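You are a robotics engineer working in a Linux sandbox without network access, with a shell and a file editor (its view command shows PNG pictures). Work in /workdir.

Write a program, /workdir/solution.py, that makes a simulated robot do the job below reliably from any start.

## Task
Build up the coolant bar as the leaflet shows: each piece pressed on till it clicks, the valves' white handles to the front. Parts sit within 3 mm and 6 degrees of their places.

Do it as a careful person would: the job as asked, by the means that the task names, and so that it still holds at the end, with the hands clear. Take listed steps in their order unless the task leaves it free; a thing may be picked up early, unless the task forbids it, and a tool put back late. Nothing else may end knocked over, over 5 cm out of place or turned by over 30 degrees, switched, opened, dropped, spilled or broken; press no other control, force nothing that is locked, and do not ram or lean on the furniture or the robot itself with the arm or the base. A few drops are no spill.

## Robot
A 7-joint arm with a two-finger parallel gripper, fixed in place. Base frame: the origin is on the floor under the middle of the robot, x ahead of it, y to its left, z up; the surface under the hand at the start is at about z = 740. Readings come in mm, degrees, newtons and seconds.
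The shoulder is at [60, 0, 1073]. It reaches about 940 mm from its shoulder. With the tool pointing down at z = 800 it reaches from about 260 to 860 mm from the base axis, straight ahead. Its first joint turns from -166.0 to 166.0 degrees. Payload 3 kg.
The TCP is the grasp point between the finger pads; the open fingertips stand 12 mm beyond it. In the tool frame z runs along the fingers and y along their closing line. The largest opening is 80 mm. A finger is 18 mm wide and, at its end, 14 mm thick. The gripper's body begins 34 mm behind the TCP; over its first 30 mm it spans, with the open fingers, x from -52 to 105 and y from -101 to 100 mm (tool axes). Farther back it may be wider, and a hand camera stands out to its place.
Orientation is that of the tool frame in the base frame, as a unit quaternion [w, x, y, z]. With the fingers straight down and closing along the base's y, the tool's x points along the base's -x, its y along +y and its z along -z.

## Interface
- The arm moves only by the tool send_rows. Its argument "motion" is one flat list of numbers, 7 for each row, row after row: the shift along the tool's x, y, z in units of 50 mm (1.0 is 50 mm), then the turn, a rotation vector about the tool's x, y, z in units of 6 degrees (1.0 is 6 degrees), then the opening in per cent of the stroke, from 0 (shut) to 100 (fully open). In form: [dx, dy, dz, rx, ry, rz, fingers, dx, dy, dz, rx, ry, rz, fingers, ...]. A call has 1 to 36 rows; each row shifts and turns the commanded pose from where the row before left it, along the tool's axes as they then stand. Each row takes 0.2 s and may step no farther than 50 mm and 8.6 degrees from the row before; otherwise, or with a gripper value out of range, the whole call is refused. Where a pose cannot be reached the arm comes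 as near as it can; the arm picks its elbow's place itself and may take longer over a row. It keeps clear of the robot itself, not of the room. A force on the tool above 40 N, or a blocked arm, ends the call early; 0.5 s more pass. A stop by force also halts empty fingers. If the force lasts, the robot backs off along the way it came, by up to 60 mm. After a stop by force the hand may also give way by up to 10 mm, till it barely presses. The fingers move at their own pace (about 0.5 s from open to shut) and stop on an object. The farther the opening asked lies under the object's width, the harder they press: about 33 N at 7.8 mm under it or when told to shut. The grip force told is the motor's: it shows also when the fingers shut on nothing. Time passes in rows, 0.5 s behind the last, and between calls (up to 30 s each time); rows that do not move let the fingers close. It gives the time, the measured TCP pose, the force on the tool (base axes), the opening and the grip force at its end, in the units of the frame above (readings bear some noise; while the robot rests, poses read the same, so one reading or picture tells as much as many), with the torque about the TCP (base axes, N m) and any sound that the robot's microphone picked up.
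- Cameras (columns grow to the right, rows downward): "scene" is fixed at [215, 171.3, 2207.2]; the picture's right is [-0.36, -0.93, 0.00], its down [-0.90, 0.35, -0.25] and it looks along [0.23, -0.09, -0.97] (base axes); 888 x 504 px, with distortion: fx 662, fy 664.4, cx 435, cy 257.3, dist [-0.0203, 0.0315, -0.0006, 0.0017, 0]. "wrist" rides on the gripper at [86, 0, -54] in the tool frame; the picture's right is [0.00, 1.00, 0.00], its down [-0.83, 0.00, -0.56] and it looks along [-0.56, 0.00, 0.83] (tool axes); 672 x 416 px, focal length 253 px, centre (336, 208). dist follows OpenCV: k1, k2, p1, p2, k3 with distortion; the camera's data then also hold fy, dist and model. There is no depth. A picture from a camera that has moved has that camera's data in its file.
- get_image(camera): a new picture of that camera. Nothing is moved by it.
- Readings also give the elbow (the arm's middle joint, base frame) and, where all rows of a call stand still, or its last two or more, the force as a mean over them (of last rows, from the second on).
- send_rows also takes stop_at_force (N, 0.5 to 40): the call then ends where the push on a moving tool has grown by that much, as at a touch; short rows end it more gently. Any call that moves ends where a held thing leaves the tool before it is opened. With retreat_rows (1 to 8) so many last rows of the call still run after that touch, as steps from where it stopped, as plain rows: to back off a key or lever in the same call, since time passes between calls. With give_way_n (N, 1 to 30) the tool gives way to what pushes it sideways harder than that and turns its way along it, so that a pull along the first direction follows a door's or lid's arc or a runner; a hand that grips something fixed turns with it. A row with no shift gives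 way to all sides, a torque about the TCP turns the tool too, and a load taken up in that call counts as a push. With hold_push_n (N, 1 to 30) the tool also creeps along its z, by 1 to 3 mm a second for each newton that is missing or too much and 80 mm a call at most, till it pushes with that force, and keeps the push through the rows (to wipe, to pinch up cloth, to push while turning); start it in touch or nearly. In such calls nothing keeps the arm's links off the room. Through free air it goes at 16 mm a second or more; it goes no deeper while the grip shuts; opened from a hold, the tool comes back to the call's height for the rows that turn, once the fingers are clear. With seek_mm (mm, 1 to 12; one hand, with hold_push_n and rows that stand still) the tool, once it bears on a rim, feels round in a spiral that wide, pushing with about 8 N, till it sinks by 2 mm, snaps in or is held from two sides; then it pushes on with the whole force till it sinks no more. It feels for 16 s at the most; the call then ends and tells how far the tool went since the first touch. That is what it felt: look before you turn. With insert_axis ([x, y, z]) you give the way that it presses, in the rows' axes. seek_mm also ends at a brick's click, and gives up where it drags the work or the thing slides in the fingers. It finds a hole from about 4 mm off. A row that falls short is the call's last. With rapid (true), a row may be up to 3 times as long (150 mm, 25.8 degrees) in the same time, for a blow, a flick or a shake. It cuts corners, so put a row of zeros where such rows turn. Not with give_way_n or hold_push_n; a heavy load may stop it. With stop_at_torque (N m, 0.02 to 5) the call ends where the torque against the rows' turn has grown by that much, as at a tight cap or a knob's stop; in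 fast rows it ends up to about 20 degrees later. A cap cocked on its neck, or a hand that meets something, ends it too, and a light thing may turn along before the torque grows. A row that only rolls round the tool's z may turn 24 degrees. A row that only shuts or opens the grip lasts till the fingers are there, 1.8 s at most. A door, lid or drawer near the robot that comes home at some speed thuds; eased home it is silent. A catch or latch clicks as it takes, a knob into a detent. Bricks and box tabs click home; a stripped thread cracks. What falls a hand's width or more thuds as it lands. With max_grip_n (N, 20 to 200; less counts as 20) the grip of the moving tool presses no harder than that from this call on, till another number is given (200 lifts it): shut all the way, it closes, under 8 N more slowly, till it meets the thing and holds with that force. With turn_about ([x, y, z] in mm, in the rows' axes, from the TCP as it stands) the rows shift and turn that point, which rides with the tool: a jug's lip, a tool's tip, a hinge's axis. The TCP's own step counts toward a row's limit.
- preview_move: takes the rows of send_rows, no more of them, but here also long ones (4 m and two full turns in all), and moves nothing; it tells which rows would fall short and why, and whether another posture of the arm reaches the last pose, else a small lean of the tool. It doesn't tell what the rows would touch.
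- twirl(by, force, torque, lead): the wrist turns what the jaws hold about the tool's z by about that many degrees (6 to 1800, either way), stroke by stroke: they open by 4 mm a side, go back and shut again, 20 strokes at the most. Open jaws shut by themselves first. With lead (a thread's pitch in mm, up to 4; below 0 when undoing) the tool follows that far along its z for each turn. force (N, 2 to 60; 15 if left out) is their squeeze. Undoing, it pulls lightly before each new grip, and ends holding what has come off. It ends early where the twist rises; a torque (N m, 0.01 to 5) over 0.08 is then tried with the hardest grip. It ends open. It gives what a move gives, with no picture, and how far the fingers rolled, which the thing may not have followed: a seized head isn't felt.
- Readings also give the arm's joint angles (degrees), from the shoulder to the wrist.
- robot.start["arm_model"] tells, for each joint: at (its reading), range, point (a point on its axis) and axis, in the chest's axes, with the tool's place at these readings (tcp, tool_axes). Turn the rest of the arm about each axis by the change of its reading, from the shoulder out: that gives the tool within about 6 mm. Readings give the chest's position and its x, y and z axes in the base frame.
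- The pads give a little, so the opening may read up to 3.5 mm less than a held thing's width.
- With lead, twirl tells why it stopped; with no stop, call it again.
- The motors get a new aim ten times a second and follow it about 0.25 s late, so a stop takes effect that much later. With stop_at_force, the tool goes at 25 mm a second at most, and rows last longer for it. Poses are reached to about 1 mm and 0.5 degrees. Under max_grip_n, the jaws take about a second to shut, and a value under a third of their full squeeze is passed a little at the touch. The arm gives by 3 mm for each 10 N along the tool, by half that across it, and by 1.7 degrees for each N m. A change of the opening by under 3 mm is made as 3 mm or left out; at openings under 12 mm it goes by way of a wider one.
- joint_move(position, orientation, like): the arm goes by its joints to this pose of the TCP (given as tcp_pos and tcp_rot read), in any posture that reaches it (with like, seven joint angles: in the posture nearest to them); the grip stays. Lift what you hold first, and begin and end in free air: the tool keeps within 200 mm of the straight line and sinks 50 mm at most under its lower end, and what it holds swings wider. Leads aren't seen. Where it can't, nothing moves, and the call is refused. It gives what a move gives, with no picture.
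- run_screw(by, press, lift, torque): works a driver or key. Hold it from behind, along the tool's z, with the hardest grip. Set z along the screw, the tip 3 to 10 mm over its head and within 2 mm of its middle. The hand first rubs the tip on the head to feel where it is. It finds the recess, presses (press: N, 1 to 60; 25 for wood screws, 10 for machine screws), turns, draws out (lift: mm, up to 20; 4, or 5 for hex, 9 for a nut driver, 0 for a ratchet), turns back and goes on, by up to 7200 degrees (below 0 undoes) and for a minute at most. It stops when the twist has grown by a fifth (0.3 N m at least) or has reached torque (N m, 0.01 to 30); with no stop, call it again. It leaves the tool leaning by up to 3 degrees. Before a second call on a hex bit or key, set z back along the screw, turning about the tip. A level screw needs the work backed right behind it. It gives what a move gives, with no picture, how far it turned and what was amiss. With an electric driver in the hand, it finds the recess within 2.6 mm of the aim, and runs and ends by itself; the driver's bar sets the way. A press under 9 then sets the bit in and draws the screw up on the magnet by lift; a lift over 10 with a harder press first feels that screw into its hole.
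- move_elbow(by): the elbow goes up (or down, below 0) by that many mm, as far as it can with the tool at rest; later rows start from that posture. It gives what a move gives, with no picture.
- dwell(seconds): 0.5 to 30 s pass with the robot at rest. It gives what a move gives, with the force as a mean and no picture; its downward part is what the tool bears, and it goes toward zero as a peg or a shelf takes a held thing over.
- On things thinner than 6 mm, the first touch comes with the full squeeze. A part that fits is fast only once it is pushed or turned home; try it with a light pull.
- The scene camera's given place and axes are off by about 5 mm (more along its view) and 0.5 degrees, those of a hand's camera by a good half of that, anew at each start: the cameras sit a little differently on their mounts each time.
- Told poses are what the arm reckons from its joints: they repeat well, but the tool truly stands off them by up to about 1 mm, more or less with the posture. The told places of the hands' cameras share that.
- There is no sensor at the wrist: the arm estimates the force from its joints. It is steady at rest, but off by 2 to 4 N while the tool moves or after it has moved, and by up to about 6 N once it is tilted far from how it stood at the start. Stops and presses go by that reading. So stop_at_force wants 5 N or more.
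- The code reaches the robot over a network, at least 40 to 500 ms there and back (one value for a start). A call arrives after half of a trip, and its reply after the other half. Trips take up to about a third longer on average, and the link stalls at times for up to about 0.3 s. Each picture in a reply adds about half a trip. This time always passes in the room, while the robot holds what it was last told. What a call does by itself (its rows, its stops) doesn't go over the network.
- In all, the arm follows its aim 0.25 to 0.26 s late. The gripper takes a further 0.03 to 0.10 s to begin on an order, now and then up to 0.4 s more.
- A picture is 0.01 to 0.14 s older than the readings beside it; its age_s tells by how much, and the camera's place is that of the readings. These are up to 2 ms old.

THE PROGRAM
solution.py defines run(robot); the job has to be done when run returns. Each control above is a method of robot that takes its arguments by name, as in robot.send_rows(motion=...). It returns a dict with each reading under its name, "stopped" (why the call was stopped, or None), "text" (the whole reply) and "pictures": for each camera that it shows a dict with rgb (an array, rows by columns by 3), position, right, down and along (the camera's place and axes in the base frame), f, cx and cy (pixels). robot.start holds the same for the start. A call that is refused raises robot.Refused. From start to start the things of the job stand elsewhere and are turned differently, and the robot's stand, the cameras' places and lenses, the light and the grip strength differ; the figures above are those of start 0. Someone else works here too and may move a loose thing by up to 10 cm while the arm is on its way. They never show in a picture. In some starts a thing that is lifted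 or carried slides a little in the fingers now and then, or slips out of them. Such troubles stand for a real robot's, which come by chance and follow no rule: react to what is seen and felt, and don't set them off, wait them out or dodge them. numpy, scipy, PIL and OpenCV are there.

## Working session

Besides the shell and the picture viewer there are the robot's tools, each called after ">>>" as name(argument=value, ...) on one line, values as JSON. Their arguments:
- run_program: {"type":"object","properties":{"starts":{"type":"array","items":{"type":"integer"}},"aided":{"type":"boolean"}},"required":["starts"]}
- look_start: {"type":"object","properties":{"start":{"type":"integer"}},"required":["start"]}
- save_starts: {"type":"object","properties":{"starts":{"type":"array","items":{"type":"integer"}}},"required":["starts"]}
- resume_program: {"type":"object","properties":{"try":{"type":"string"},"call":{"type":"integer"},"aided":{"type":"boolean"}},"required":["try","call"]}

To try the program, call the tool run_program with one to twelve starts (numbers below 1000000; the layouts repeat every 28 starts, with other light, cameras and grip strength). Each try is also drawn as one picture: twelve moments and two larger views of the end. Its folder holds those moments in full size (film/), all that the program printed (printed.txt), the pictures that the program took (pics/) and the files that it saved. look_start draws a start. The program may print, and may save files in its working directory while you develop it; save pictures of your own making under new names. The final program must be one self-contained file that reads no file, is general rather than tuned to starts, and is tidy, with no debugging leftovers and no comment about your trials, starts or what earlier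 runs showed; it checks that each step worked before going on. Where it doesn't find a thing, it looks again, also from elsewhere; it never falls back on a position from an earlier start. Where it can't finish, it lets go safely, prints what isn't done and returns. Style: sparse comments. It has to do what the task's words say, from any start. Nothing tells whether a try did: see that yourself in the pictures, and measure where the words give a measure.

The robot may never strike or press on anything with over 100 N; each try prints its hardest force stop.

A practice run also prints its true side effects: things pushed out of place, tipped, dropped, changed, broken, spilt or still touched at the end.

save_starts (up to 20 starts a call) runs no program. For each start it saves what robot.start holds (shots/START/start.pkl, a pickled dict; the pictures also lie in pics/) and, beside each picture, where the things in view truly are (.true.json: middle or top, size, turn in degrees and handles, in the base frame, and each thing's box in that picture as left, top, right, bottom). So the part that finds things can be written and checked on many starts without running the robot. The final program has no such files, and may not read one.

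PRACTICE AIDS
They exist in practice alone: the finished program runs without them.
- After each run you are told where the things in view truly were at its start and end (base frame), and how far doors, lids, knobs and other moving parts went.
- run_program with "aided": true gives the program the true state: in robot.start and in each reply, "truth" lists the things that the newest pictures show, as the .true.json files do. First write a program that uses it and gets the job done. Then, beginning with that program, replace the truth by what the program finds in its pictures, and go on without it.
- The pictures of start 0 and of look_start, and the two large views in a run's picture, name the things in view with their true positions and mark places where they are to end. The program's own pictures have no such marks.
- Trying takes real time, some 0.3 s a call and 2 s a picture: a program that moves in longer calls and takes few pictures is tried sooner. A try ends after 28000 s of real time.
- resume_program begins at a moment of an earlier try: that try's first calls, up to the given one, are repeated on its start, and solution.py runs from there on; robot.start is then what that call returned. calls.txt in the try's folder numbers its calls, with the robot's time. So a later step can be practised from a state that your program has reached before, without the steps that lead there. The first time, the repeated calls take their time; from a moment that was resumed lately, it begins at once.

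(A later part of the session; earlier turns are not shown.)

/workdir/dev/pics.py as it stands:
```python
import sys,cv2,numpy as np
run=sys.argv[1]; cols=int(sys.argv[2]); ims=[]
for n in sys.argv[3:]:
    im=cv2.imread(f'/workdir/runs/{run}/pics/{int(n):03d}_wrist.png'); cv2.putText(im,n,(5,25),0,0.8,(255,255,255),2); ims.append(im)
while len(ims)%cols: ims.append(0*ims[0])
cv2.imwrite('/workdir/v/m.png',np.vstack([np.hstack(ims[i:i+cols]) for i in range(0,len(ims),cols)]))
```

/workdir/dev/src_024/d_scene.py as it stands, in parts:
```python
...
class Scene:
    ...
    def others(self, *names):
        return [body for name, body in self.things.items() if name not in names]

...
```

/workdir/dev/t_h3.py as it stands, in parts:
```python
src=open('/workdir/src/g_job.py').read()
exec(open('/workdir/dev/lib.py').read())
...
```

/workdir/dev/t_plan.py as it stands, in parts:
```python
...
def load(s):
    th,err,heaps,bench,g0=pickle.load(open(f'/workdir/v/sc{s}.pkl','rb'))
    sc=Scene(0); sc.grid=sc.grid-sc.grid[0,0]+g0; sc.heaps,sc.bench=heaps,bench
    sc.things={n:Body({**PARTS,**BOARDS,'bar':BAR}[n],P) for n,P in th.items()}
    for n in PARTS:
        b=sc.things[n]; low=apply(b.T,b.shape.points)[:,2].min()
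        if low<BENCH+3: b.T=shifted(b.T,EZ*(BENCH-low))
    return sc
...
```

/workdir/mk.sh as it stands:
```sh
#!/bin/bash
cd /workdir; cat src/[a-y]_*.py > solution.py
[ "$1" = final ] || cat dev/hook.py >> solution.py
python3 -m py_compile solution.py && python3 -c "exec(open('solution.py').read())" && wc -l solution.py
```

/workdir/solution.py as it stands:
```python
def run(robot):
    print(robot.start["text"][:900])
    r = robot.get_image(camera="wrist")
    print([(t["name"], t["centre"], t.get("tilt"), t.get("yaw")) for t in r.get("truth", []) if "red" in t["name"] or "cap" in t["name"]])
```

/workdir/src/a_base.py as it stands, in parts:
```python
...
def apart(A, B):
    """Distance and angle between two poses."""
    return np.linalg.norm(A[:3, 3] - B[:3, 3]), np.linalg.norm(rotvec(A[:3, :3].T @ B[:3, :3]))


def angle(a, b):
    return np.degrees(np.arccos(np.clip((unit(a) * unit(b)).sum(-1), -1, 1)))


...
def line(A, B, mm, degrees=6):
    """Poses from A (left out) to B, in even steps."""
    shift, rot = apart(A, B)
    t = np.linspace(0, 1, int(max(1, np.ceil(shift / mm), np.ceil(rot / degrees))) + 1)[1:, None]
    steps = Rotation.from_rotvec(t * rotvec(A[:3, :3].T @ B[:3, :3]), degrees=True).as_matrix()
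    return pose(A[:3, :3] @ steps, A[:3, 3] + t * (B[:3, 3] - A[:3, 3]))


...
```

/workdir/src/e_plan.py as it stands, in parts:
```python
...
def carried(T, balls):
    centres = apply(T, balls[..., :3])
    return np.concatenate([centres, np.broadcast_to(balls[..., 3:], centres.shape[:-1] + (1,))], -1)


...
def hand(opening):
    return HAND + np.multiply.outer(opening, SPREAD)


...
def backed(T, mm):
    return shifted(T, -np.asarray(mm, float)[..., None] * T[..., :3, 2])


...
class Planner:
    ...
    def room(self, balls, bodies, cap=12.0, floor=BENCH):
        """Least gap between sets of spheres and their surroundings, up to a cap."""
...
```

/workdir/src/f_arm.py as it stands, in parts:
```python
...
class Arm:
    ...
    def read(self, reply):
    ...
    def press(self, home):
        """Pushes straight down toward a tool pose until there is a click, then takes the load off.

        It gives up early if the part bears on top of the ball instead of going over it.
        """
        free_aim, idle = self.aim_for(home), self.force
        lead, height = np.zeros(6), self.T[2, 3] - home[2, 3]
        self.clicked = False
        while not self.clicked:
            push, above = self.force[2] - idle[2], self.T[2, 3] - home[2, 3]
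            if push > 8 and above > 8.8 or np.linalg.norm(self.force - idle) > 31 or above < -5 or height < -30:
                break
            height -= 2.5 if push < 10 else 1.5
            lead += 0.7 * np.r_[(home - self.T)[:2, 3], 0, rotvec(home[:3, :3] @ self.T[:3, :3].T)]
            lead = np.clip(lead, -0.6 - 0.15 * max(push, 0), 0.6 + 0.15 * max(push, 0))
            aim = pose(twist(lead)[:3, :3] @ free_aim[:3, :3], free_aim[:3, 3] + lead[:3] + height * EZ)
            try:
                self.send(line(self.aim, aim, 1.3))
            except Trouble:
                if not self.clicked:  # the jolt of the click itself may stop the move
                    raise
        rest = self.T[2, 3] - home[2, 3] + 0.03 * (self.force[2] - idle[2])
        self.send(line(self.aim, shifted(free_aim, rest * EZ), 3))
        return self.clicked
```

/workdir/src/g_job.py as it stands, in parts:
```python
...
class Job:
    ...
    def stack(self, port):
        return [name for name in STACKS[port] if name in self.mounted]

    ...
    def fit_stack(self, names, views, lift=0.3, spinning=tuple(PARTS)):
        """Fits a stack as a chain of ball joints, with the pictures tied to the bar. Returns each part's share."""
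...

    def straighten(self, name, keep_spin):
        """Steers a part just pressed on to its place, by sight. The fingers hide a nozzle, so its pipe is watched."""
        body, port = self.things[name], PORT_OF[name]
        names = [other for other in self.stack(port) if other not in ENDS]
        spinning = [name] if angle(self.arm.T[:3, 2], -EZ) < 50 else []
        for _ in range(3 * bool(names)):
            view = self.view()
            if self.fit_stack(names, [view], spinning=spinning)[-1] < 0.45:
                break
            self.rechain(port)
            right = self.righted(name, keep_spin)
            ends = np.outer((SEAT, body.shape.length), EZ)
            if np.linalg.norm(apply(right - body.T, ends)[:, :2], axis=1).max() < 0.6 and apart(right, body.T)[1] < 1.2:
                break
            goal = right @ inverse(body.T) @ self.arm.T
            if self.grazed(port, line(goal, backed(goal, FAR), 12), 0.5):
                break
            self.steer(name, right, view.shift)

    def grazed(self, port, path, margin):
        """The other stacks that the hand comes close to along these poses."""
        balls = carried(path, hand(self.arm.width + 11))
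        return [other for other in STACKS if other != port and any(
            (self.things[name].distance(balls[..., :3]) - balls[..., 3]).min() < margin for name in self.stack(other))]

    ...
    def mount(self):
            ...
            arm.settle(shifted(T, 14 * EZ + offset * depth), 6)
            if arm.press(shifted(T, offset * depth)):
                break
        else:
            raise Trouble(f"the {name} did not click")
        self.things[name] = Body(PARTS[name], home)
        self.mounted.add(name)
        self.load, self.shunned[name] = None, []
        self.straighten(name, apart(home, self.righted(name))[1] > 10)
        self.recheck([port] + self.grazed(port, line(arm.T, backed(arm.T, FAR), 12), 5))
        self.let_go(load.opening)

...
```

>>> resume_program(try="031_start204", call=206, aided=true)

```text
start 204: the program ran to its end; ended at 362 s after 1 calls; force stops 0; side effects: cb red is still touched; picture: runs/033_start204/film.png
truly, at the start (base frame, mm): blanking cap middle [325.0, 803.0, 752.0], turned -67.0 degrees; red valve middle [374.0, 743.0, 764.0], turned 35.0 degrees; green valve middle [283.0, 551.0, 750.0], turned -38.0 degrees; yellow valve middle [376.0, 691.0, 781.0], turned -52.0 degrees; long jointed pipe middle [848.0, 292.0, 823.0], turned -44.0 degrees; short jointed pipe middle [805.0, 257.0, 765.0], turned -167.0 degrees; medium jointed pipe middle [593.0, 274.0, 753.0], turned -39.0 degrees; jet nozzle middle [612.0, 444.0, 749.0], turned 122.0 degrees; fan nozzle middle [491.0, 369.0, 750.0], turned -153.0 degrees; rose nozzle middle [787.0, 153.0, 756.0], turned -50.0 degrees
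truly, at the end (base frame, mm): blanking cap middle [504.0, 479.0, 803.0], turned -173.0 degrees; red valve middle [457.0, 517.0, 827.0], turned -41.0 degrees; green valve middle [283.0, 551.0, 750.0], turned -38.0 degrees; yellow valve middle [376.0, 691.0, 781.0], turned -52.0 degrees; long jointed pipe middle [848.0, 292.0, 823.0], turned -44.0 degrees; short jointed pipe middle [805.0, 257.0, 765.0], turned -167.0 degrees; medium jointed pipe middle [593.0, 274.0, 753.0], turned -39.0 degrees; jet nozzle middle [144.0, 500.0, 749.0], turned -84.0 degrees; fan nozzle middle [441.0, 275.0, 750.0], turned -75.0 degrees; rose nozzle middle [787.0, 153.0, 756.0], turned -50.0 degrees; valve board middle [330.0, 712.0, 751.0], turned -64.0 degrees; leaflet middle [726.0, 679.0, 873.0], turned -58.0 degrees; pipe board middle [820.0, 263.0, 751.0], turned -44.0 degrees
time: 362.1
tcp_pos: [471.7, 518.4, 850.2]
tcp_rot: [-0.138, 0.808, -0.195, -0.539]
force: [-4.2, -0.1, 10.9]
ft_torque: [-0.56, -0.64, -0.14]
width: 17.4
grasp_force: 32.3
joint angles: [6.7, 67.9, 44.7, 75.8, 19.5, 78.6, -122.1]
elbow: [366.2, 95.1, 1137.9]
joints allow a turn about the tool's z of: [250.0, -110.0]
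chest position: [-0.4, -0.3, 1072.8]
chest axes: [[1.0, 0.0, 0.0003], [0.0, 1.0, 0.0002], [-0.0003, -0.0002, 1.0]]
heard: pop
[('blanking cap', [504.0, 479.0, 803.0], 0, -173.0), ('red valve', [457.0, 517.0, 827.0], 9, -41.0)]
```

>>> resume_program(try="031_start204", call=214, aided=true)

```text
start 204: the program ran to its end; ended at 370 s after 1 calls; force stops 0; side effects: cb red is still touched; picture: runs/034_start204/film.png
truly, at the start (base frame, mm): blanking cap middle [325.0, 803.0, 752.0], turned -67.0 degrees; red valve middle [374.0, 743.0, 764.0], turned 35.0 degrees; green valve middle [283.0, 551.0, 750.0], turned -38.0 degrees; yellow valve middle [376.0, 691.0, 781.0], turned -52.0 degrees; long jointed pipe middle [848.0, 292.0, 823.0], turned -44.0 degrees; short jointed pipe middle [805.0, 257.0, 765.0], turned -167.0 degrees; medium jointed pipe middle [593.0, 274.0, 753.0], turned -39.0 degrees; jet nozzle middle [612.0, 444.0, 749.0], turned 122.0 degrees; fan nozzle middle [491.0, 369.0, 750.0], turned -153.0 degrees; rose nozzle middle [787.0, 153.0, 756.0], turned -50.0 degrees
truly, at the end (base frame, mm): blanking cap middle [504.0, 479.0, 803.0], turned -173.0 degrees; red valve middle [456.0, 517.0, 826.0], turned -40.0 degrees; green valve middle [283.0, 551.0, 750.0], turned -38.0 degrees; yellow valve middle [376.0, 691.0, 781.0], turned -52.0 degrees; long jointed pipe middle [848.0, 292.0, 823.0], turned -44.0 degrees; short jointed pipe middle [805.0, 257.0, 765.0], turned -167.0 degrees; medium jointed pipe middle [593.0, 274.0, 753.0], turned -39.0 degrees; jet nozzle middle [144.0, 500.0, 749.0], turned -84.0 degrees; fan nozzle middle [441.0, 275.0, 750.0], turned -75.0 degrees; rose nozzle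 middle [787.0, 153.0, 756.0], turned -50.0 degrees; valve board middle [330.0, 712.0, 751.0], turned -64.0 degrees; leaflet middle [726.0, 679.0, 873.0], turned -58.0 degrees; pipe board middle [820.0, 263.0, 751.0], turned -44.0 degrees
time: 369.9
tcp_pos: [471.6, 518.4, 849.2]
tcp_rot: [-0.141, 0.81, -0.191, -0.536]
force: [7.5, 4.6, 31.7]
ft_torque: [-0.94, -2.63, 0.89]
width: 17.4
grasp_force: 32.3
joint angles: [6.7, 67.9, 44.7, 76.0, 19.2, 78.3, -122.7]
elbow: [366.2, 95.1, 1137.9]
joints allow a turn about the tool's z of: [250.0, -100.0]
chest position: [-0.5, -0.5, 1072.8]
chest axes: [[1.0, 0.0, 0.0004], [0.0, 1.0, 0.0005], [-0.0004, -0.0005, 1.0]]
[('blanking cap', [504.0, 479.0, 803.0], 0, -173.0), ('red valve', [456.0, 517.0, 826.0], 9, -40.0)]
```

>>> resume_program(try="031_start204", call=215, aided=true)

```text
start 204: the program ran to its end; ended at 371 s after 1 calls; force stops 1, the hardest at 40 N; side effects: cb red is still touched; picture: runs/035_start204/film.png
truly, at the start (base frame, mm): blanking cap middle [325.0, 803.0, 752.0], turned -67.0 degrees; red valve middle [374.0, 743.0, 764.0], turned 35.0 degrees; green valve middle [283.0, 551.0, 750.0], turned -38.0 degrees; yellow valve middle [376.0, 691.0, 781.0], turned -52.0 degrees; long jointed pipe middle [848.0, 292.0, 823.0], turned -44.0 degrees; short jointed pipe middle [805.0, 257.0, 765.0], turned -167.0 degrees; medium jointed pipe middle [593.0, 274.0, 753.0], turned -39.0 degrees; jet nozzle middle [612.0, 444.0, 749.0], turned 122.0 degrees; fan nozzle middle [491.0, 369.0, 750.0], turned -153.0 degrees; rose nozzle middle [787.0, 153.0, 756.0], turned -50.0 degrees
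truly, at the end (base frame, mm): blanking cap middle [504.0, 479.0, 803.0], turned -173.0 degrees; red valve middle [457.0, 517.0, 826.0], turned -40.0 degrees; green valve middle [283.0, 551.0, 750.0], turned -38.0 degrees; yellow valve middle [376.0, 691.0, 781.0], turned -52.0 degrees; long jointed pipe middle [848.0, 292.0, 823.0], turned -44.0 degrees; short jointed pipe middle [805.0, 257.0, 765.0], turned -167.0 degrees; medium jointed pipe middle [593.0, 274.0, 753.0], turned -39.0 degrees; jet nozzle middle [144.0, 500.0, 749.0], turned -84.0 degrees; fan nozzle middle [441.0, 275.0, 750.0], turned -75.0 degrees; rose nozzle middle [787.0, 153.0, 756.0], turned -50.0 degrees; valve board middle [330.0, 712.0, 751.0], turned -64.0 degrees; leaflet middle [726.0, 679.0, 873.0], turned -58.0 degrees; pipe board middle [820.0, 263.0, 751.0], turned -44.0 degrees
time: 371.1
tcp_pos: [472.9, 517.9, 849.8]
tcp_rot: [-0.137, 0.809, -0.192, -0.538]
force: [-1.4, -2.2, -3.0]
ft_torque: [0.13, 0.05, -0.3]
width: 17.6
grasp_force: 32.3
joint angles: [6.7, 68.0, 44.8, 75.6, 19.1, 78.8, -122.2]
elbow: [366.2, 95.1, 1136.9]
joints allow a turn about the tool's z of: [250.0, -110.0]
chest position: [-0.1, -0.2, 1072.8]
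chest axes: [[1.0, -0.0001, 0.0], [0.0001, 1.0, 0.0], [0.0, 0.0, 1.0]]
stops so far: 1, the hardest at 40 N
stopped in row 2: the force on the tool passed its limit at 40 N (the readings are from after the stop); the commanded pose is now the measured one
[('blanking cap', [504.0, 479.0, 803.0], 0, -173.0), ('red valve', [457.0, 517.0, 827.0], 10, -40.0)]
```

```bash
cd /workdir; ./mk.sh; python3 - <<'EOF'
import re,glob,numpy as np
rows=[]
for f in sorted(glob.glob('runs/02[5-8]_*/log.txt')+glob.glob('runs/03[02]_*/log.txt')):
    tilt=None;k=0
    for l in open(f):
        m=re.search(r' press tilt (\d+)',l)
        if m: tilt=int(m[1]);k=0
        if 'fit_stack ->' in l and ' n1 ' in l and tilt is not None:
            sh=[int(x) for x in re.search(r'sh\[([^\]]*)\]',l)[1].split()]
            last=l.split('|')[-1]
            m=re.search(r'(\w{3}) top.*tilt ([\d.]+)/(\d+)',last)
            if m and sh[-1]>=45: rows.append((float(m[2]),int(m[3]),m[1],tilt,k,sh[-1],f[5:17]))
            k+=1
print(len(rows)); rows.sort(reverse=True)
for r in rows[:30]: print(r)
a=np.array([(r[0],r[1]) for r in rows]); print(np.percentile(a,[50,90,99,100],axis=0))
print(sorted(rows,key=lambda r:-r[1])[:15])
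EOF
```

```text
2242 solution.py
686
(7.7, 1, 'gre', 48, 0, 56, '030_start109')
(7.7, 1, 'gre', 48, 0, 45, '027_start53/')
(5.8, 1, 'gre', 50, 0, 53, '032_start211')
(5.5, 6, 'yel', 10, 0, 60, '028_start92/')
(5.2, 2, 'gre', 50, 0, 47, '028_start92/')
(4.0, 4, 'red', 64, 0, 60, '032_start204')
(3.9, 4, 'yel', 58, 0, 63, '032_start211')
(3.8, 3, 'yel', 1, 0, 80, '030_start113')
(3.8, 3, 'sho', 90, 0, 57, '028_start88/')
(3.6, 4, 'gre', 63, 0, 61, '027_start47/')
(3.6, 4, 'gre', 52, 0, 70, '027_start48/')
(3.6, 3, 'red', 1, 0, 71, '027_start49/')
(3.4, 2, 'gre', 63, 1, 59, '028_start90/')
(3.1, 2, 'yel', 1, 0, 73, '027_start47/')
(3.0, 3, 'sho', 50, 0, 96, '028_start87/')
(3.0, 3, 'gre', 75, 0, 81, '028_start86/')
(3.0, 2, 'yel', 7, 0, 61, '032_start204')
(3.0, 2, 'sho', 90, 0, 95, '027_start54/')
(2.9, 2, 'yel', 8, 0, 57, '028_start91/')
(2.9, 1, 'red', 10, 0, 72, '030_start106')
(2.8, 3, 'med', 68, 2, 76, '025_start24/')
(2.8, 2, 'gre', 1, 0, 85, '030_start141')
(2.7, 2, 'yel', 1, 0, 77, '027_start53/')
(2.7, 2, 'yel', 1, 0, 74, '030_start106')
(2.7, 2, 'red', 9, 0, 58, '027_start47/')
(2.7, 1, 'yel', 18, 0, 63, '025_start24/')
(2.7, 1, 'gre', 68, 0, 50, '026_start80/')
(2.7, 1, 'gre', 63, 0, 59, '028_start90/')
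(2.5, 4, 'gre', 52, 0, 51, '030_start104')
(2.5, 2, 'yel', 1, 0, 74, '027_start48/')
[[0.3   1.   ]
 [1.6   2.   ]
 [3.815 5.15 ]
 [7.7   8.   ]]
[(1.9, 8, 'gre', 48, 2, 61, '030_start109'), (0.5, 7, 'gre', 48, 1, 60, '030_start109'), (5.5, 6, 'yel', 10, 0, 60, '028_start92/'), (1.8, 6, 'gre', 50, 1, 60, '032_start211'), (1.7, 6, 'gre', 48, 1, 52, '027_start53/'), (0.6, 6, 'gre', 50, 1, 54, '028_start92/'), (0.5, 6, 'gre', 48, 2, 55, '027_start53/'), (0.8, 5, 'red', 35, 0, 55, '026_start80/'), (0.8, 5, 'gre', 63, 1, 50, '027_start46/'), (0.7, 5, 'yel', 65, 0, 49, '028_start93/'), (0.5, 5, 'yel', 65, 1, 50, '028_start93/'), (0.0, 5, 'ros', 90, 1, 47, '028_start91/'), (0.0, 5, 'ros', 90, 0, 50, '028_start91/'), (0.0, 5, 'fan', 60, 1, 67, '028_start94/'), (0.0, 5, 'fan', 60, 0, 65, '028_start94/')]
```

```bash
cd /workdir; python3 - <<'EOF'
import re,glob,numpy as np
out=[]
for f in sorted(glob.glob('runs/02[5-8]_*/log.txt')+glob.glob('runs/03[02]_*/log.txt')):
    idle=None
    for l in open(f):
        m=re.search(r' press tilt.*idle \[([^\]]*)\]',l)
        if m: idle=np.array(m[1].split(),float); F=[0]
        elif idle is not None and 'send_rows stopped' in l:
            m=re.search(r'\[(-?[\d.]+), (-?[\d.]+), (-?[\d.]+)\]',l)
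            if m and 'snap' not in l: F.append(np.linalg.norm(np.array(m.groups(),float)-idle))
        elif 'press ->' in l and idle is not None:
            out.append((max(F),'True' in l,f[5:17])); idle=None
ok=sorted(o for o in out if o[1]); print(len(ok),[(round(a),c) for a,b,c in ok[-12:]]); print([(round(a),c) for a,b,c in sorted(o for o in out if not o[1])])
EOF
cat > /tmp/seq.py <<'EOF'
import json,glob,numpy as np,os,sys
r=sys.argv[1]
calls=[l.split() for l in open(f'/workdir/runs/{r}/calls.txt') if l[0].isdigit()]
pics=sorted(int(os.path.basename(f).split('_')[0]) for f in glob.glob(f'/workdir/runs/{r}/pics/*_wrist.json'))[1:]
s=''; k=0
for c in calls[:int(sys.argv[3])]:
    if c[3]=='get_image':
        d=json.load(open(f'/workdir/runs/{r}/pics/{pics[k]:03d}_wrist.json'))
        if int(c[0])>=int(sys.argv[2]): print(c[0],pics[k],c[1],s,np.round(d['position']),np.round(d['along'],1))
        s=''; k+=1
    else: s+=c[3][0]
EOF
python3 /tmp/seq.py 031_start210 40 240; echo; python3 /tmp/seq.py 031_start211 40 420
```

```text
362 [(22, '025_start24/'), (23, '027_start49/'), (23, '032_start204'), (23, '030_start141'), (23, '027_start55/'), (23, '030_start114'), (23, '028_start87/'), (24, '026_start24/'), (24, '028_start87/'), (24, '027_start49/'), (26, '028_start88/'), (29, '027_start48/')]
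[(9, '030_start104'), (10, '027_start47/'), (10, '028_start92/'), (11, '028_start92/'), (11, '028_start91/'), (11, '030_start104'), (12, '030_start104'), (12, '027_start47/'), (12, '027_start54/'), (12, '027_start47/')]
43 55 97.8 jjd [586. 444. 978.] [-0.1 -0.1 -1. ]
51 65 142.6 sjjjjjd [378. 545. 965.] [ 0.  -0.1 -1. ]
53 67 144.8 s [370. 572. 913.] [ 0.  -0.1 -1. ]
69 87 179.8 ssjdssssssssjjd [ 400.  208. 1130.] [ 0.4  0.4 -0.8]
72 90 184.5 jd [ 168.  441. 1130.] [ 0.3  0.5 -0.8]
78 97 195.6 jjjjd [ 364.  654. 1171.] [ 0. -0. -1.]
84 104 204.6 jjjjd [ 604.  413. 1170.] [ 0.  0. -1.]
87 108 208.8 jd [ 845.  173. 1170.] [ 0. -0. -1.]
93 114 218.8 jjjjd [ 633.  -26. 1130.] [ 0.5  0.3 -0.8]
98 120 257.0 sjjd [727. 464. 928.] [-0.6  0.  -0.8]
100 122 259.1 s [726. 464. 869.] [-0.6  0.  -0.8]
110 133 276.3 sssssjjjd [585. 212. 874.] [-0.5 -0.1 -0.8]
118 143 298.8 ssssjjd [530. 580. 928.] [-0.6  0.  -0.8]
120 145 301.1 s [530. 581. 867.] [-0.6  0.  -0.8]
125 150 310.9 sjjd [ 400.  208. 1130.] [ 0.4  0.4 -0.8]
128 154 315.6 jd [ 168.  441. 1131.] [ 0.3  0.5 -0.8]
134 160 326.7 jjjjd [ 365.  654. 1171.] [-0. -0. -1.]
140 167 335.6 jjjjd [ 605.  413. 1170.] [-0. -0. -1.]
143 170 340.4 jd [ 845.  173. 1171.] [-0.  0. -1.]
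149 177 351.3 jjjjd [ 633.  -25. 1130.] [ 0.5  0.3 -0.8]
154 183 380.1 sjjd [511. 575. 935.] [-0.5  0.1 -0.9]
156 185 383.3 s [516. 575. 875.] [-0.5  0.1 -0.9]
161 190 391.9 sjjd [ 400.  208. 1131.] [ 0.4  0.4 -0.8]
164 194 396.6 jd [ 167.  441. 1130.] [ 0.3  0.5 -0.8]
170 200 407.6 jjjjd [ 365.  654. 1171.] [-0. -0. -1.]
176 207 416.7 jjjjd [ 604.  413. 1171.] [ 0. -0. -1.]
179 210 420.9 jd [ 846.  172. 1170.] [ 0. -0. -1.]
185 216 430.9 jjjjd [ 634.  -25. 1130.] [ 0.5  0.3 -0.8]
190 222 459.9 sjjd [430. 641. 944.] [ 0.1 -0.4 -0.9]
192 224 463.1 s [416. 647. 886.] [ 0.1 -0.4 -0.9]
205 238 488.5 sssssssjjjjd [321. 518. 875.] [-0.4 -0.4 -0.8]
213 247 509.4 ssssjjd [233. 429. 947.] [ 0.  0. -1.]
215 249 511.7 s [258. 454. 898.] [ 0.  0. -1.]
226 260 531.4 sssssssjjd [513. 344. 827.] [ 0.3  1.  -0.1]
228 263 537.5 s [513. 344. 792.] [ 0.3  1.  -0.1]

43 55 102.5 jjd [ 567. -254.  948.] [ 0.1  0.5 -0.8]
47 60 108.9 jjd [ 627. -151.  978.] [-0.2  0.  -1. ]
52 66 146.7 sjjd [ 499. -367.  930.] [ 0.2  0.5 -0.8]
54 69 149.6 s [ 499. -367.  870.] [ 0.2  0.5 -0.8]
64 81 167.2 sssssssjd [ 551. -289.  874.] [-0.5  0.3 -0.8]
72 91 191.9 ssssjjd [686. -47. 925.] [-0.3  0.5 -0.8]
74 93 194.5 s [686. -47. 865.] [-0.3  0.5 -0.8]
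86 107 214.7 sssssssjjjd [ 551. -193.  922.] [ 0.3  0.5 -0.8]
88 110 221.4 s [ 551. -193.  886.] [ 0.3  0.5 -0.8]
108 132 251.4 sssssssssssssssssjd [ 510. -194.  883.] [ 0.6  0.5 -0.6]
113 138 260.1 jjjd [510. -42. 884.] [ 0.6 -0.5 -0.6]
117 142 269.9 sjd [638. 157. 952.] [ 0.3  0.5 -0.8]
119 144 272.7 s [638. 158. 891.] [ 0.3  0.5 -0.8]
129 155 292.5 sssssssjd [520. -96. 936.] [ 0.5  0.3 -0.8]
134 161 301.9 jjjd [607. -31. 978.] [-0.3 -0.5 -0.8]
136 164 309.5 s [607. -30. 943.] [-0.3 -0.5 -0.8]
188 220 390.2 sssssssssssssssssssssssssssssssssssssssssssssssjjjd [ 308. -339.  884.] [ 0.6 -0.  -0.8]
196 229 408.3 sssssjd [ 429. -186. 1130.] [ 0.6 -0.  -0.8]
199 232 412.9 jd [ 430.  145. 1130.] [ 0.5  0.1 -0.8]
205 238 424.4 jjjjd [ 720.  154. 1171.] [-0.  0. -1.]
211 245 434.8 jjjjd [ 720. -185. 1170.] [-0. -0. -1.]
214 248 439.6 jd [ 720. -525. 1170.] [ 0. -0. -1.]
220 254 450.7 jjjjd [ 430. -516. 1130.] [ 0.5 -0.1 -0.8]
223 258 471.1 jd [ 330. -400. 1131.] [ 0.1 -0.  -1. ]
226 261 475.7 jd [ 330. -151. 1131.] [ 0.1 -0.  -1. ]
229 264 480.4 jd [ 329.  100. 1131.] [ 0.1  0.  -1. ]
233 268 487.3 jjd [ 500.  400. 1131.] [ 0.3  0.2 -0.9]
236 271 491.9 jd [ 6.49e+02 -1.00e+00  1.13e+03] [ 0.5  0.3 -0.8]
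239 275 496.6 jd [ 598. -322. 1131.] [ 0.5 -0.3 -0.8]
243 280 533.2 jjd [510. -42. 883.] [ 0.6 -0.5 -0.6]
247 284 541.1 jjd [ 510. -194.  884.] [ 0.6  0.5 -0.6]
252 290 557.9 sjjd [ 342. -270.  942.] [ 0.3 -0.5 -0.8]
254 292 560.3 s [ 342. -269.  882.] [ 0.3 -0.5 -0.8]
266 304 583.1 sssssssjjjd [519. -10. 935.] [ 0.5 -0.3 -0.8]
268 307 590.5 s [519.  -9. 899.] [ 0.5 -0.3 -0.8]
285 324 614.2 ssssssssssssssss [518.  -9. 873.] [ 0.5 -0.3 -0.8]
287 326 616.3 s [518. -11. 874.] [ 0.5 -0.3 -0.8]
294 334 628.4 ssssjd [501.  31. 912.] [ 0.6 -0.5 -0.6]
300 340 639.5 jjjjd [ 501. -137.  913.] [ 0.6  0.5 -0.6]
306 346 650.7 sjjjd [455. 188. 941.] [ 0.  -0.1 -1. ]
308 348 653.1 s [463. 150. 896.] [ 0.  -0.1 -1. ]
318 359 671.6 sssssjjjd [ 624. -284.  884.] [-0.3  0.9 -0.2]
320 361 678.5 s [ 625. -283.  846.] [-0.3  0.9 -0.2]
348 390 716.9 sssssssssssssssssssssssssss [ 624. -284.  816.] [-0.3  1.  -0.1]
350 392 719.3 s [ 618. -286.  812.] [-0.2  1.  -0.1]
352 394 722.4 s [ 586. -288.  812.] [ 0.1  1.  -0.1]
360 403 736.0 sssssjd [ 501. -268.  912.] [ 0.6  0.5 -0.6]
364 407 743.2 jjd [501. -99. 912.] [ 0.6 -0.5 -0.6]
369 412 757.6 sjds [ 543. -117.  933.] [ 0.3 -0.4 -0.8]
382 426 780.1 ssssssssssjd [ 500. -100.  912.] [ 0.6 -0.5 -0.6]
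386 430 788.2 jjd [ 501. -267.  913.] [ 0.6  0.5 -0.6]
392 436 801.2 sjjjd [657.  78. 947.] [ 0.1  0.2 -1. ]
394 438 803.9 s [675. 118. 907.] [ 0.1  0.2 -1. ]
405 450 826.4 sssssjjjjd [ 581. -349.  871.] [ 0.1  1.  -0.1]
407 452 833.0 s [ 581. -349.  833.] [ 0.1  1.  -0. ]
```

```bash
cd /workdir; python3 dev/pics.py 031_start211 2 155 161 164 220 229 292; cp v/m.png v/m211.png; python3 dev/pics.py 031_start210 2 67 87 145 185 224 249; cp v/m.png v/m210.png; sed -n 136,189p runs/031_start211/calls.txt | awk '{printf "%s:%s ",$1,$2}'
```

```text
136:309.5 137:311.9 138:313.4 139:314.6 140:315.9 141:317.6 142:319.2 143:320.7 144:322.1 145:323.6 146:325.1 147:326.4 148:327.9 149:329.3 150:330.8 151:332.2 152:333.7 153:335.3 154:337.1 155:339.0 156:340.3 157:341.5 158:342.8 159:344.2 160:345.6 161:347.1 162:348.4 163:349.8 164:351.2 165:352.6 166:354.1 167:355.4 168:357.2 169:358.4 170:359.8 171:361.2 172:362.7 173:364.2 174:365.6 175:367.0 176:368.5 177:369.9 178:371.3 179:372.8 180:374.2 181:375.6 182:377.3 183:381.4 184:384.3 185:386.2 186:388.1 187:389.6 188:390.2 189:396.1 
```

View /workdir/v/m211.png

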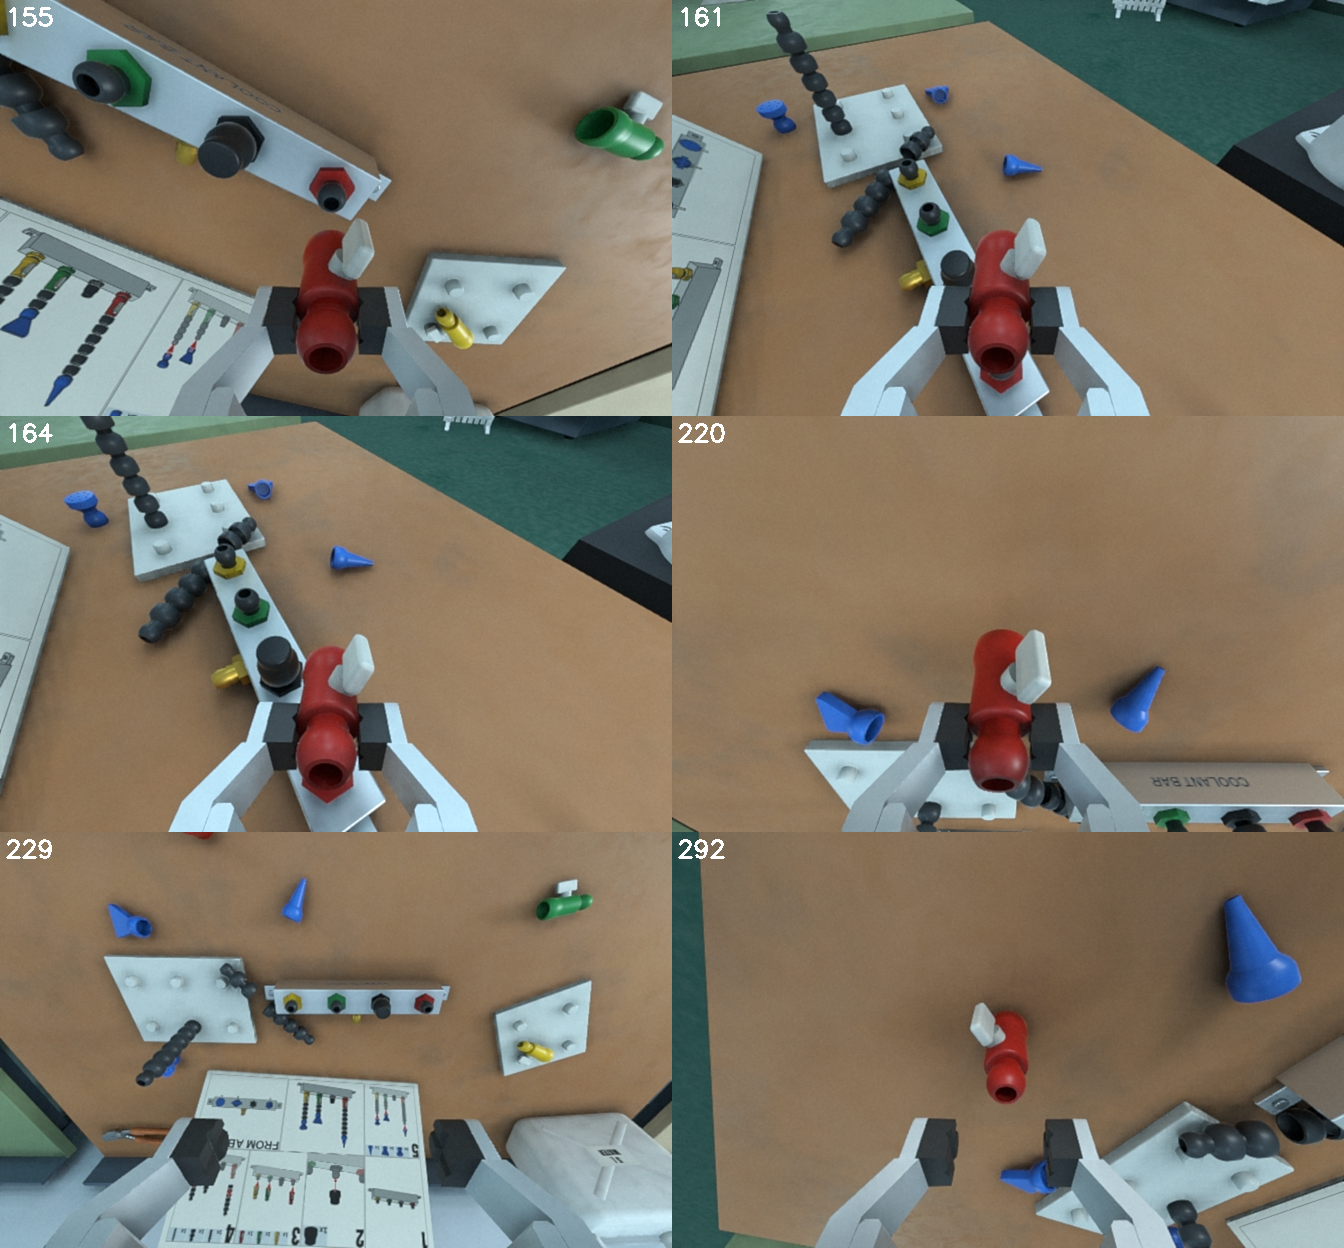

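View /workdir/v/m210.png

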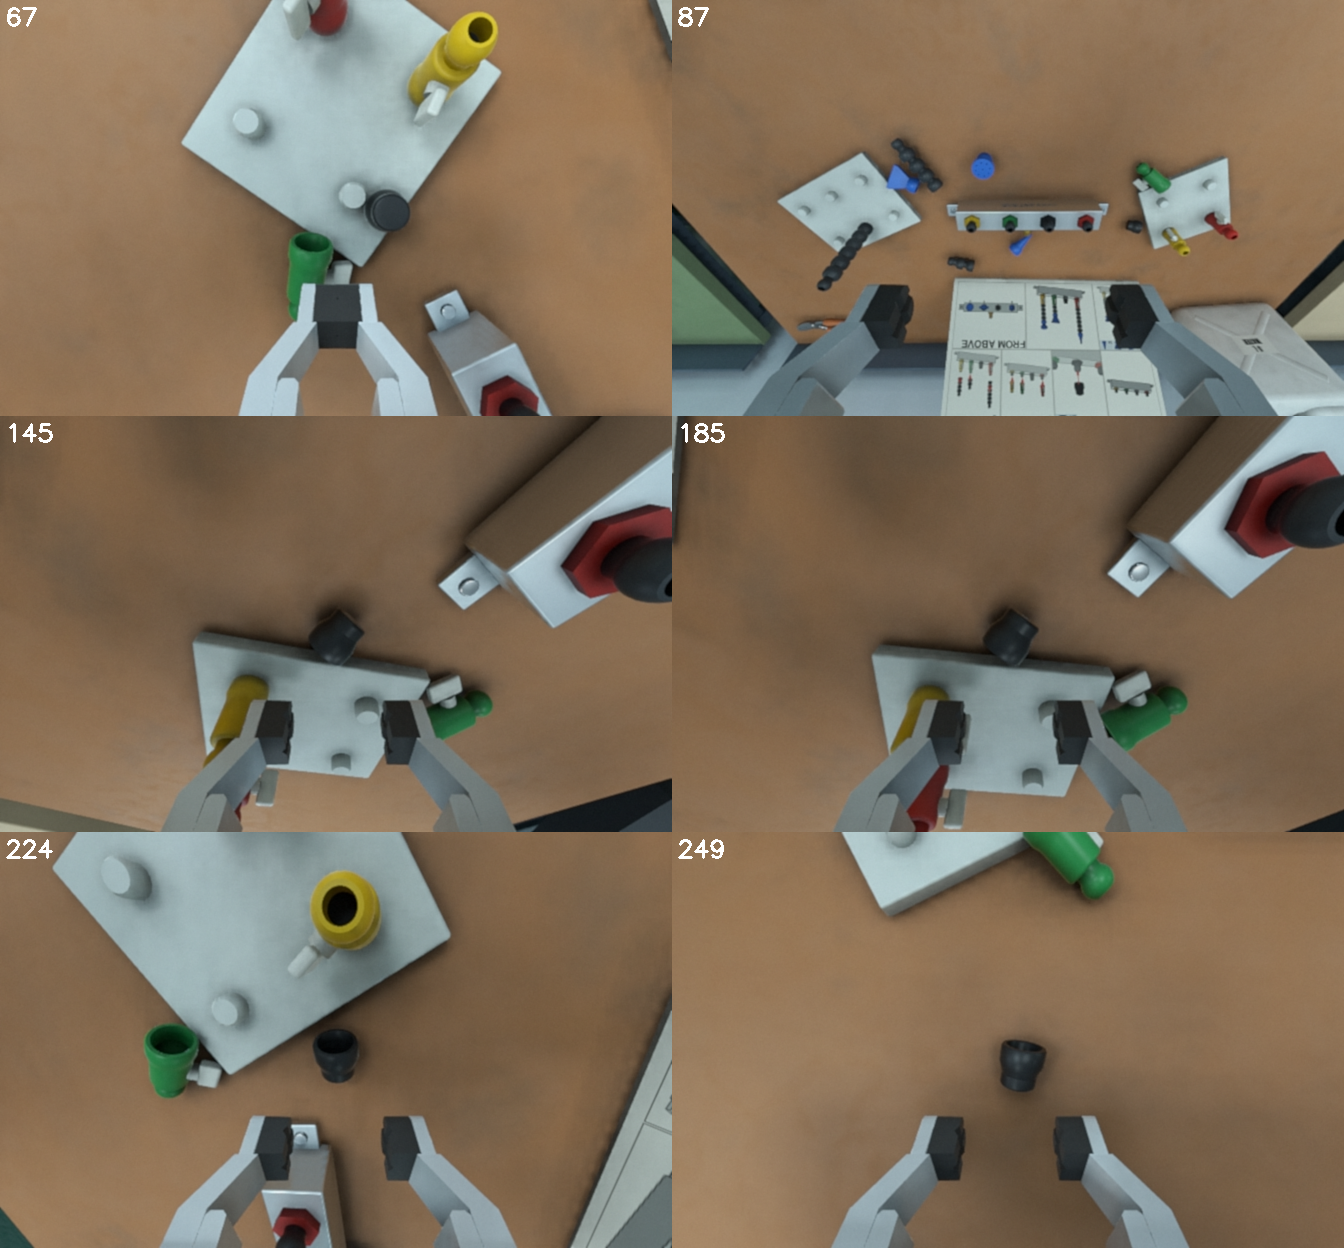

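```bash
cd /workdir; python3 - <<'EOF'
def sub(p,old,new):
    s=open(p).read(); assert s.count(old)==1,(p,old,s.count(old)); open(p,'w').write(s.replace(old,new))
g='src/g_job.py'
sub(g,'def straighten(self, name, keep_spin):','def straighten(self, name, opening, keep_spin):')
sub(g,'''            if self.fit_stack(names, [view], spinning=spinning)[-1] < 0.45:
                break
''','''            if self.fit_stack(names, [view], spinning=spinning)[-1] < 0.45 or angle(body.T[:3, 2], EZ) > 4.5:
                break  # one picture is too little to go by
''')
sub(g,'''            if self.grazed(port, line(goal, backed(goal, FAR), 12), 0.5):
                break
''','''            balls = carried(line(backed(goal, FAR), goal, 12), hand(opening))
            if self.planner.room(balls, self.scene.others(*self.stack(port))).min() < 0.3:
                break
''')
sub(g,'def grazed(self, port, path, margin):','def grazed(self, port, path):')
sub(g,'.min() < margin for name in self.stack(other))]','.min() < 5 for name in self.stack(other))]')
sub(g,'self.straighten(name, apart(home','self.straighten(name, load.opening, apart(home')
sub(g,'line(arm.T, backed(arm.T, FAR), 12), 5))','line(arm.T, backed(arm.T, FAR), 12)))')
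sub('src/f_arm.py','height -= 2.5 if push < 10 else 1.5','height -= 2.5 if push < 10 else 1.5 if push < 24 else 0.8')
EOF
./mk.sh final; awk 'length>120{print FILENAME": "FNR}' solution.py; grep -n "def straighten" -A32 solution.py; grep -n "grazed\|straighten" solution.py; cp solution.py dev/solution_036.py
```

```text
2162 solution.py
1748:    def straighten(self, name, opening, keep_spin):
1749-        """Steers a part just pressed on to its place, by sight. The fingers hide a nozzle, so its pipe is watched."""
1750-        body, port = self.things[name], PORT_OF[name]
1751-        names = [other for other in self.stack(port) if other not in ENDS]
1752-        spinning = [name] if angle(self.arm.T[:3, 2], -EZ) < 50 else []
1753-        for _ in range(3 * bool(names)):
1754-            view = self.view()
1755-            if self.fit_stack(names, [view], spinning=spinning)[-1] < 0.45 or angle(body.T[:3, 2], EZ) > 4.5:
1756-                break  # one picture is too little to go by
1757-            self.rechain(port)
1758-            right = self.righted(name, keep_spin)
1759-            ends = np.outer((SEAT, body.shape.length), EZ)
1760-            if np.linalg.norm(apply(right - body.T, ends)[:, :2], axis=1).max() < 0.6 and apart(right, body.T)[1] < 1.2:
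1761-                break
1762-            goal = right @ inverse(body.T) @ self.arm.T
1763-            balls = carried(line(backed(goal, FAR), goal, 12), hand(opening))
1764-            if self.planner.room(balls, self.scene.others(*self.stack(port))).min() < 0.3:
1765-                break
1766-            self.steer(name, right, view.shift)
1767-
1768-    def grazed(self, port, path):
1769-        """The other stacks that the hand comes close to along these poses."""
1770-        balls = carried(path, hand(self.arm.width + 11))
1771-        return [other for other in STACKS if other != port and any(
1772-            (self.things[name].distance(balls[..., :3]) - balls[..., 3]).min() < 5 for name in self.stack(other))]
1773-
1774-    def recheck(self, ports):
1775-        self.unchecked += [port for port in ports if port not in self.unchecked]
1776-
1777-    def steer(self, name, T, shift):
1778-        """Moves the gripped part of a stack to a pose. One that is not clicked home is lifted and pressed on anew."""
1779-        arm, body, names = self.arm, self.things[name], self.stack(PORT_OF[name])
1780-        goal = shifted(T @ inverse(body.T) @ shifted(arm.T, shift), -shift)
1748:    def straighten(self, name, opening, keep_spin):
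1768:    def grazed(self, port, path):
1977:        self.straighten(name, load.opening, apart(home, self.righted(name))[1] > 10)
1978:        self.recheck([port] + self.grazed(port, line(arm.T, backed(arm.T, FAR), 12)))
```

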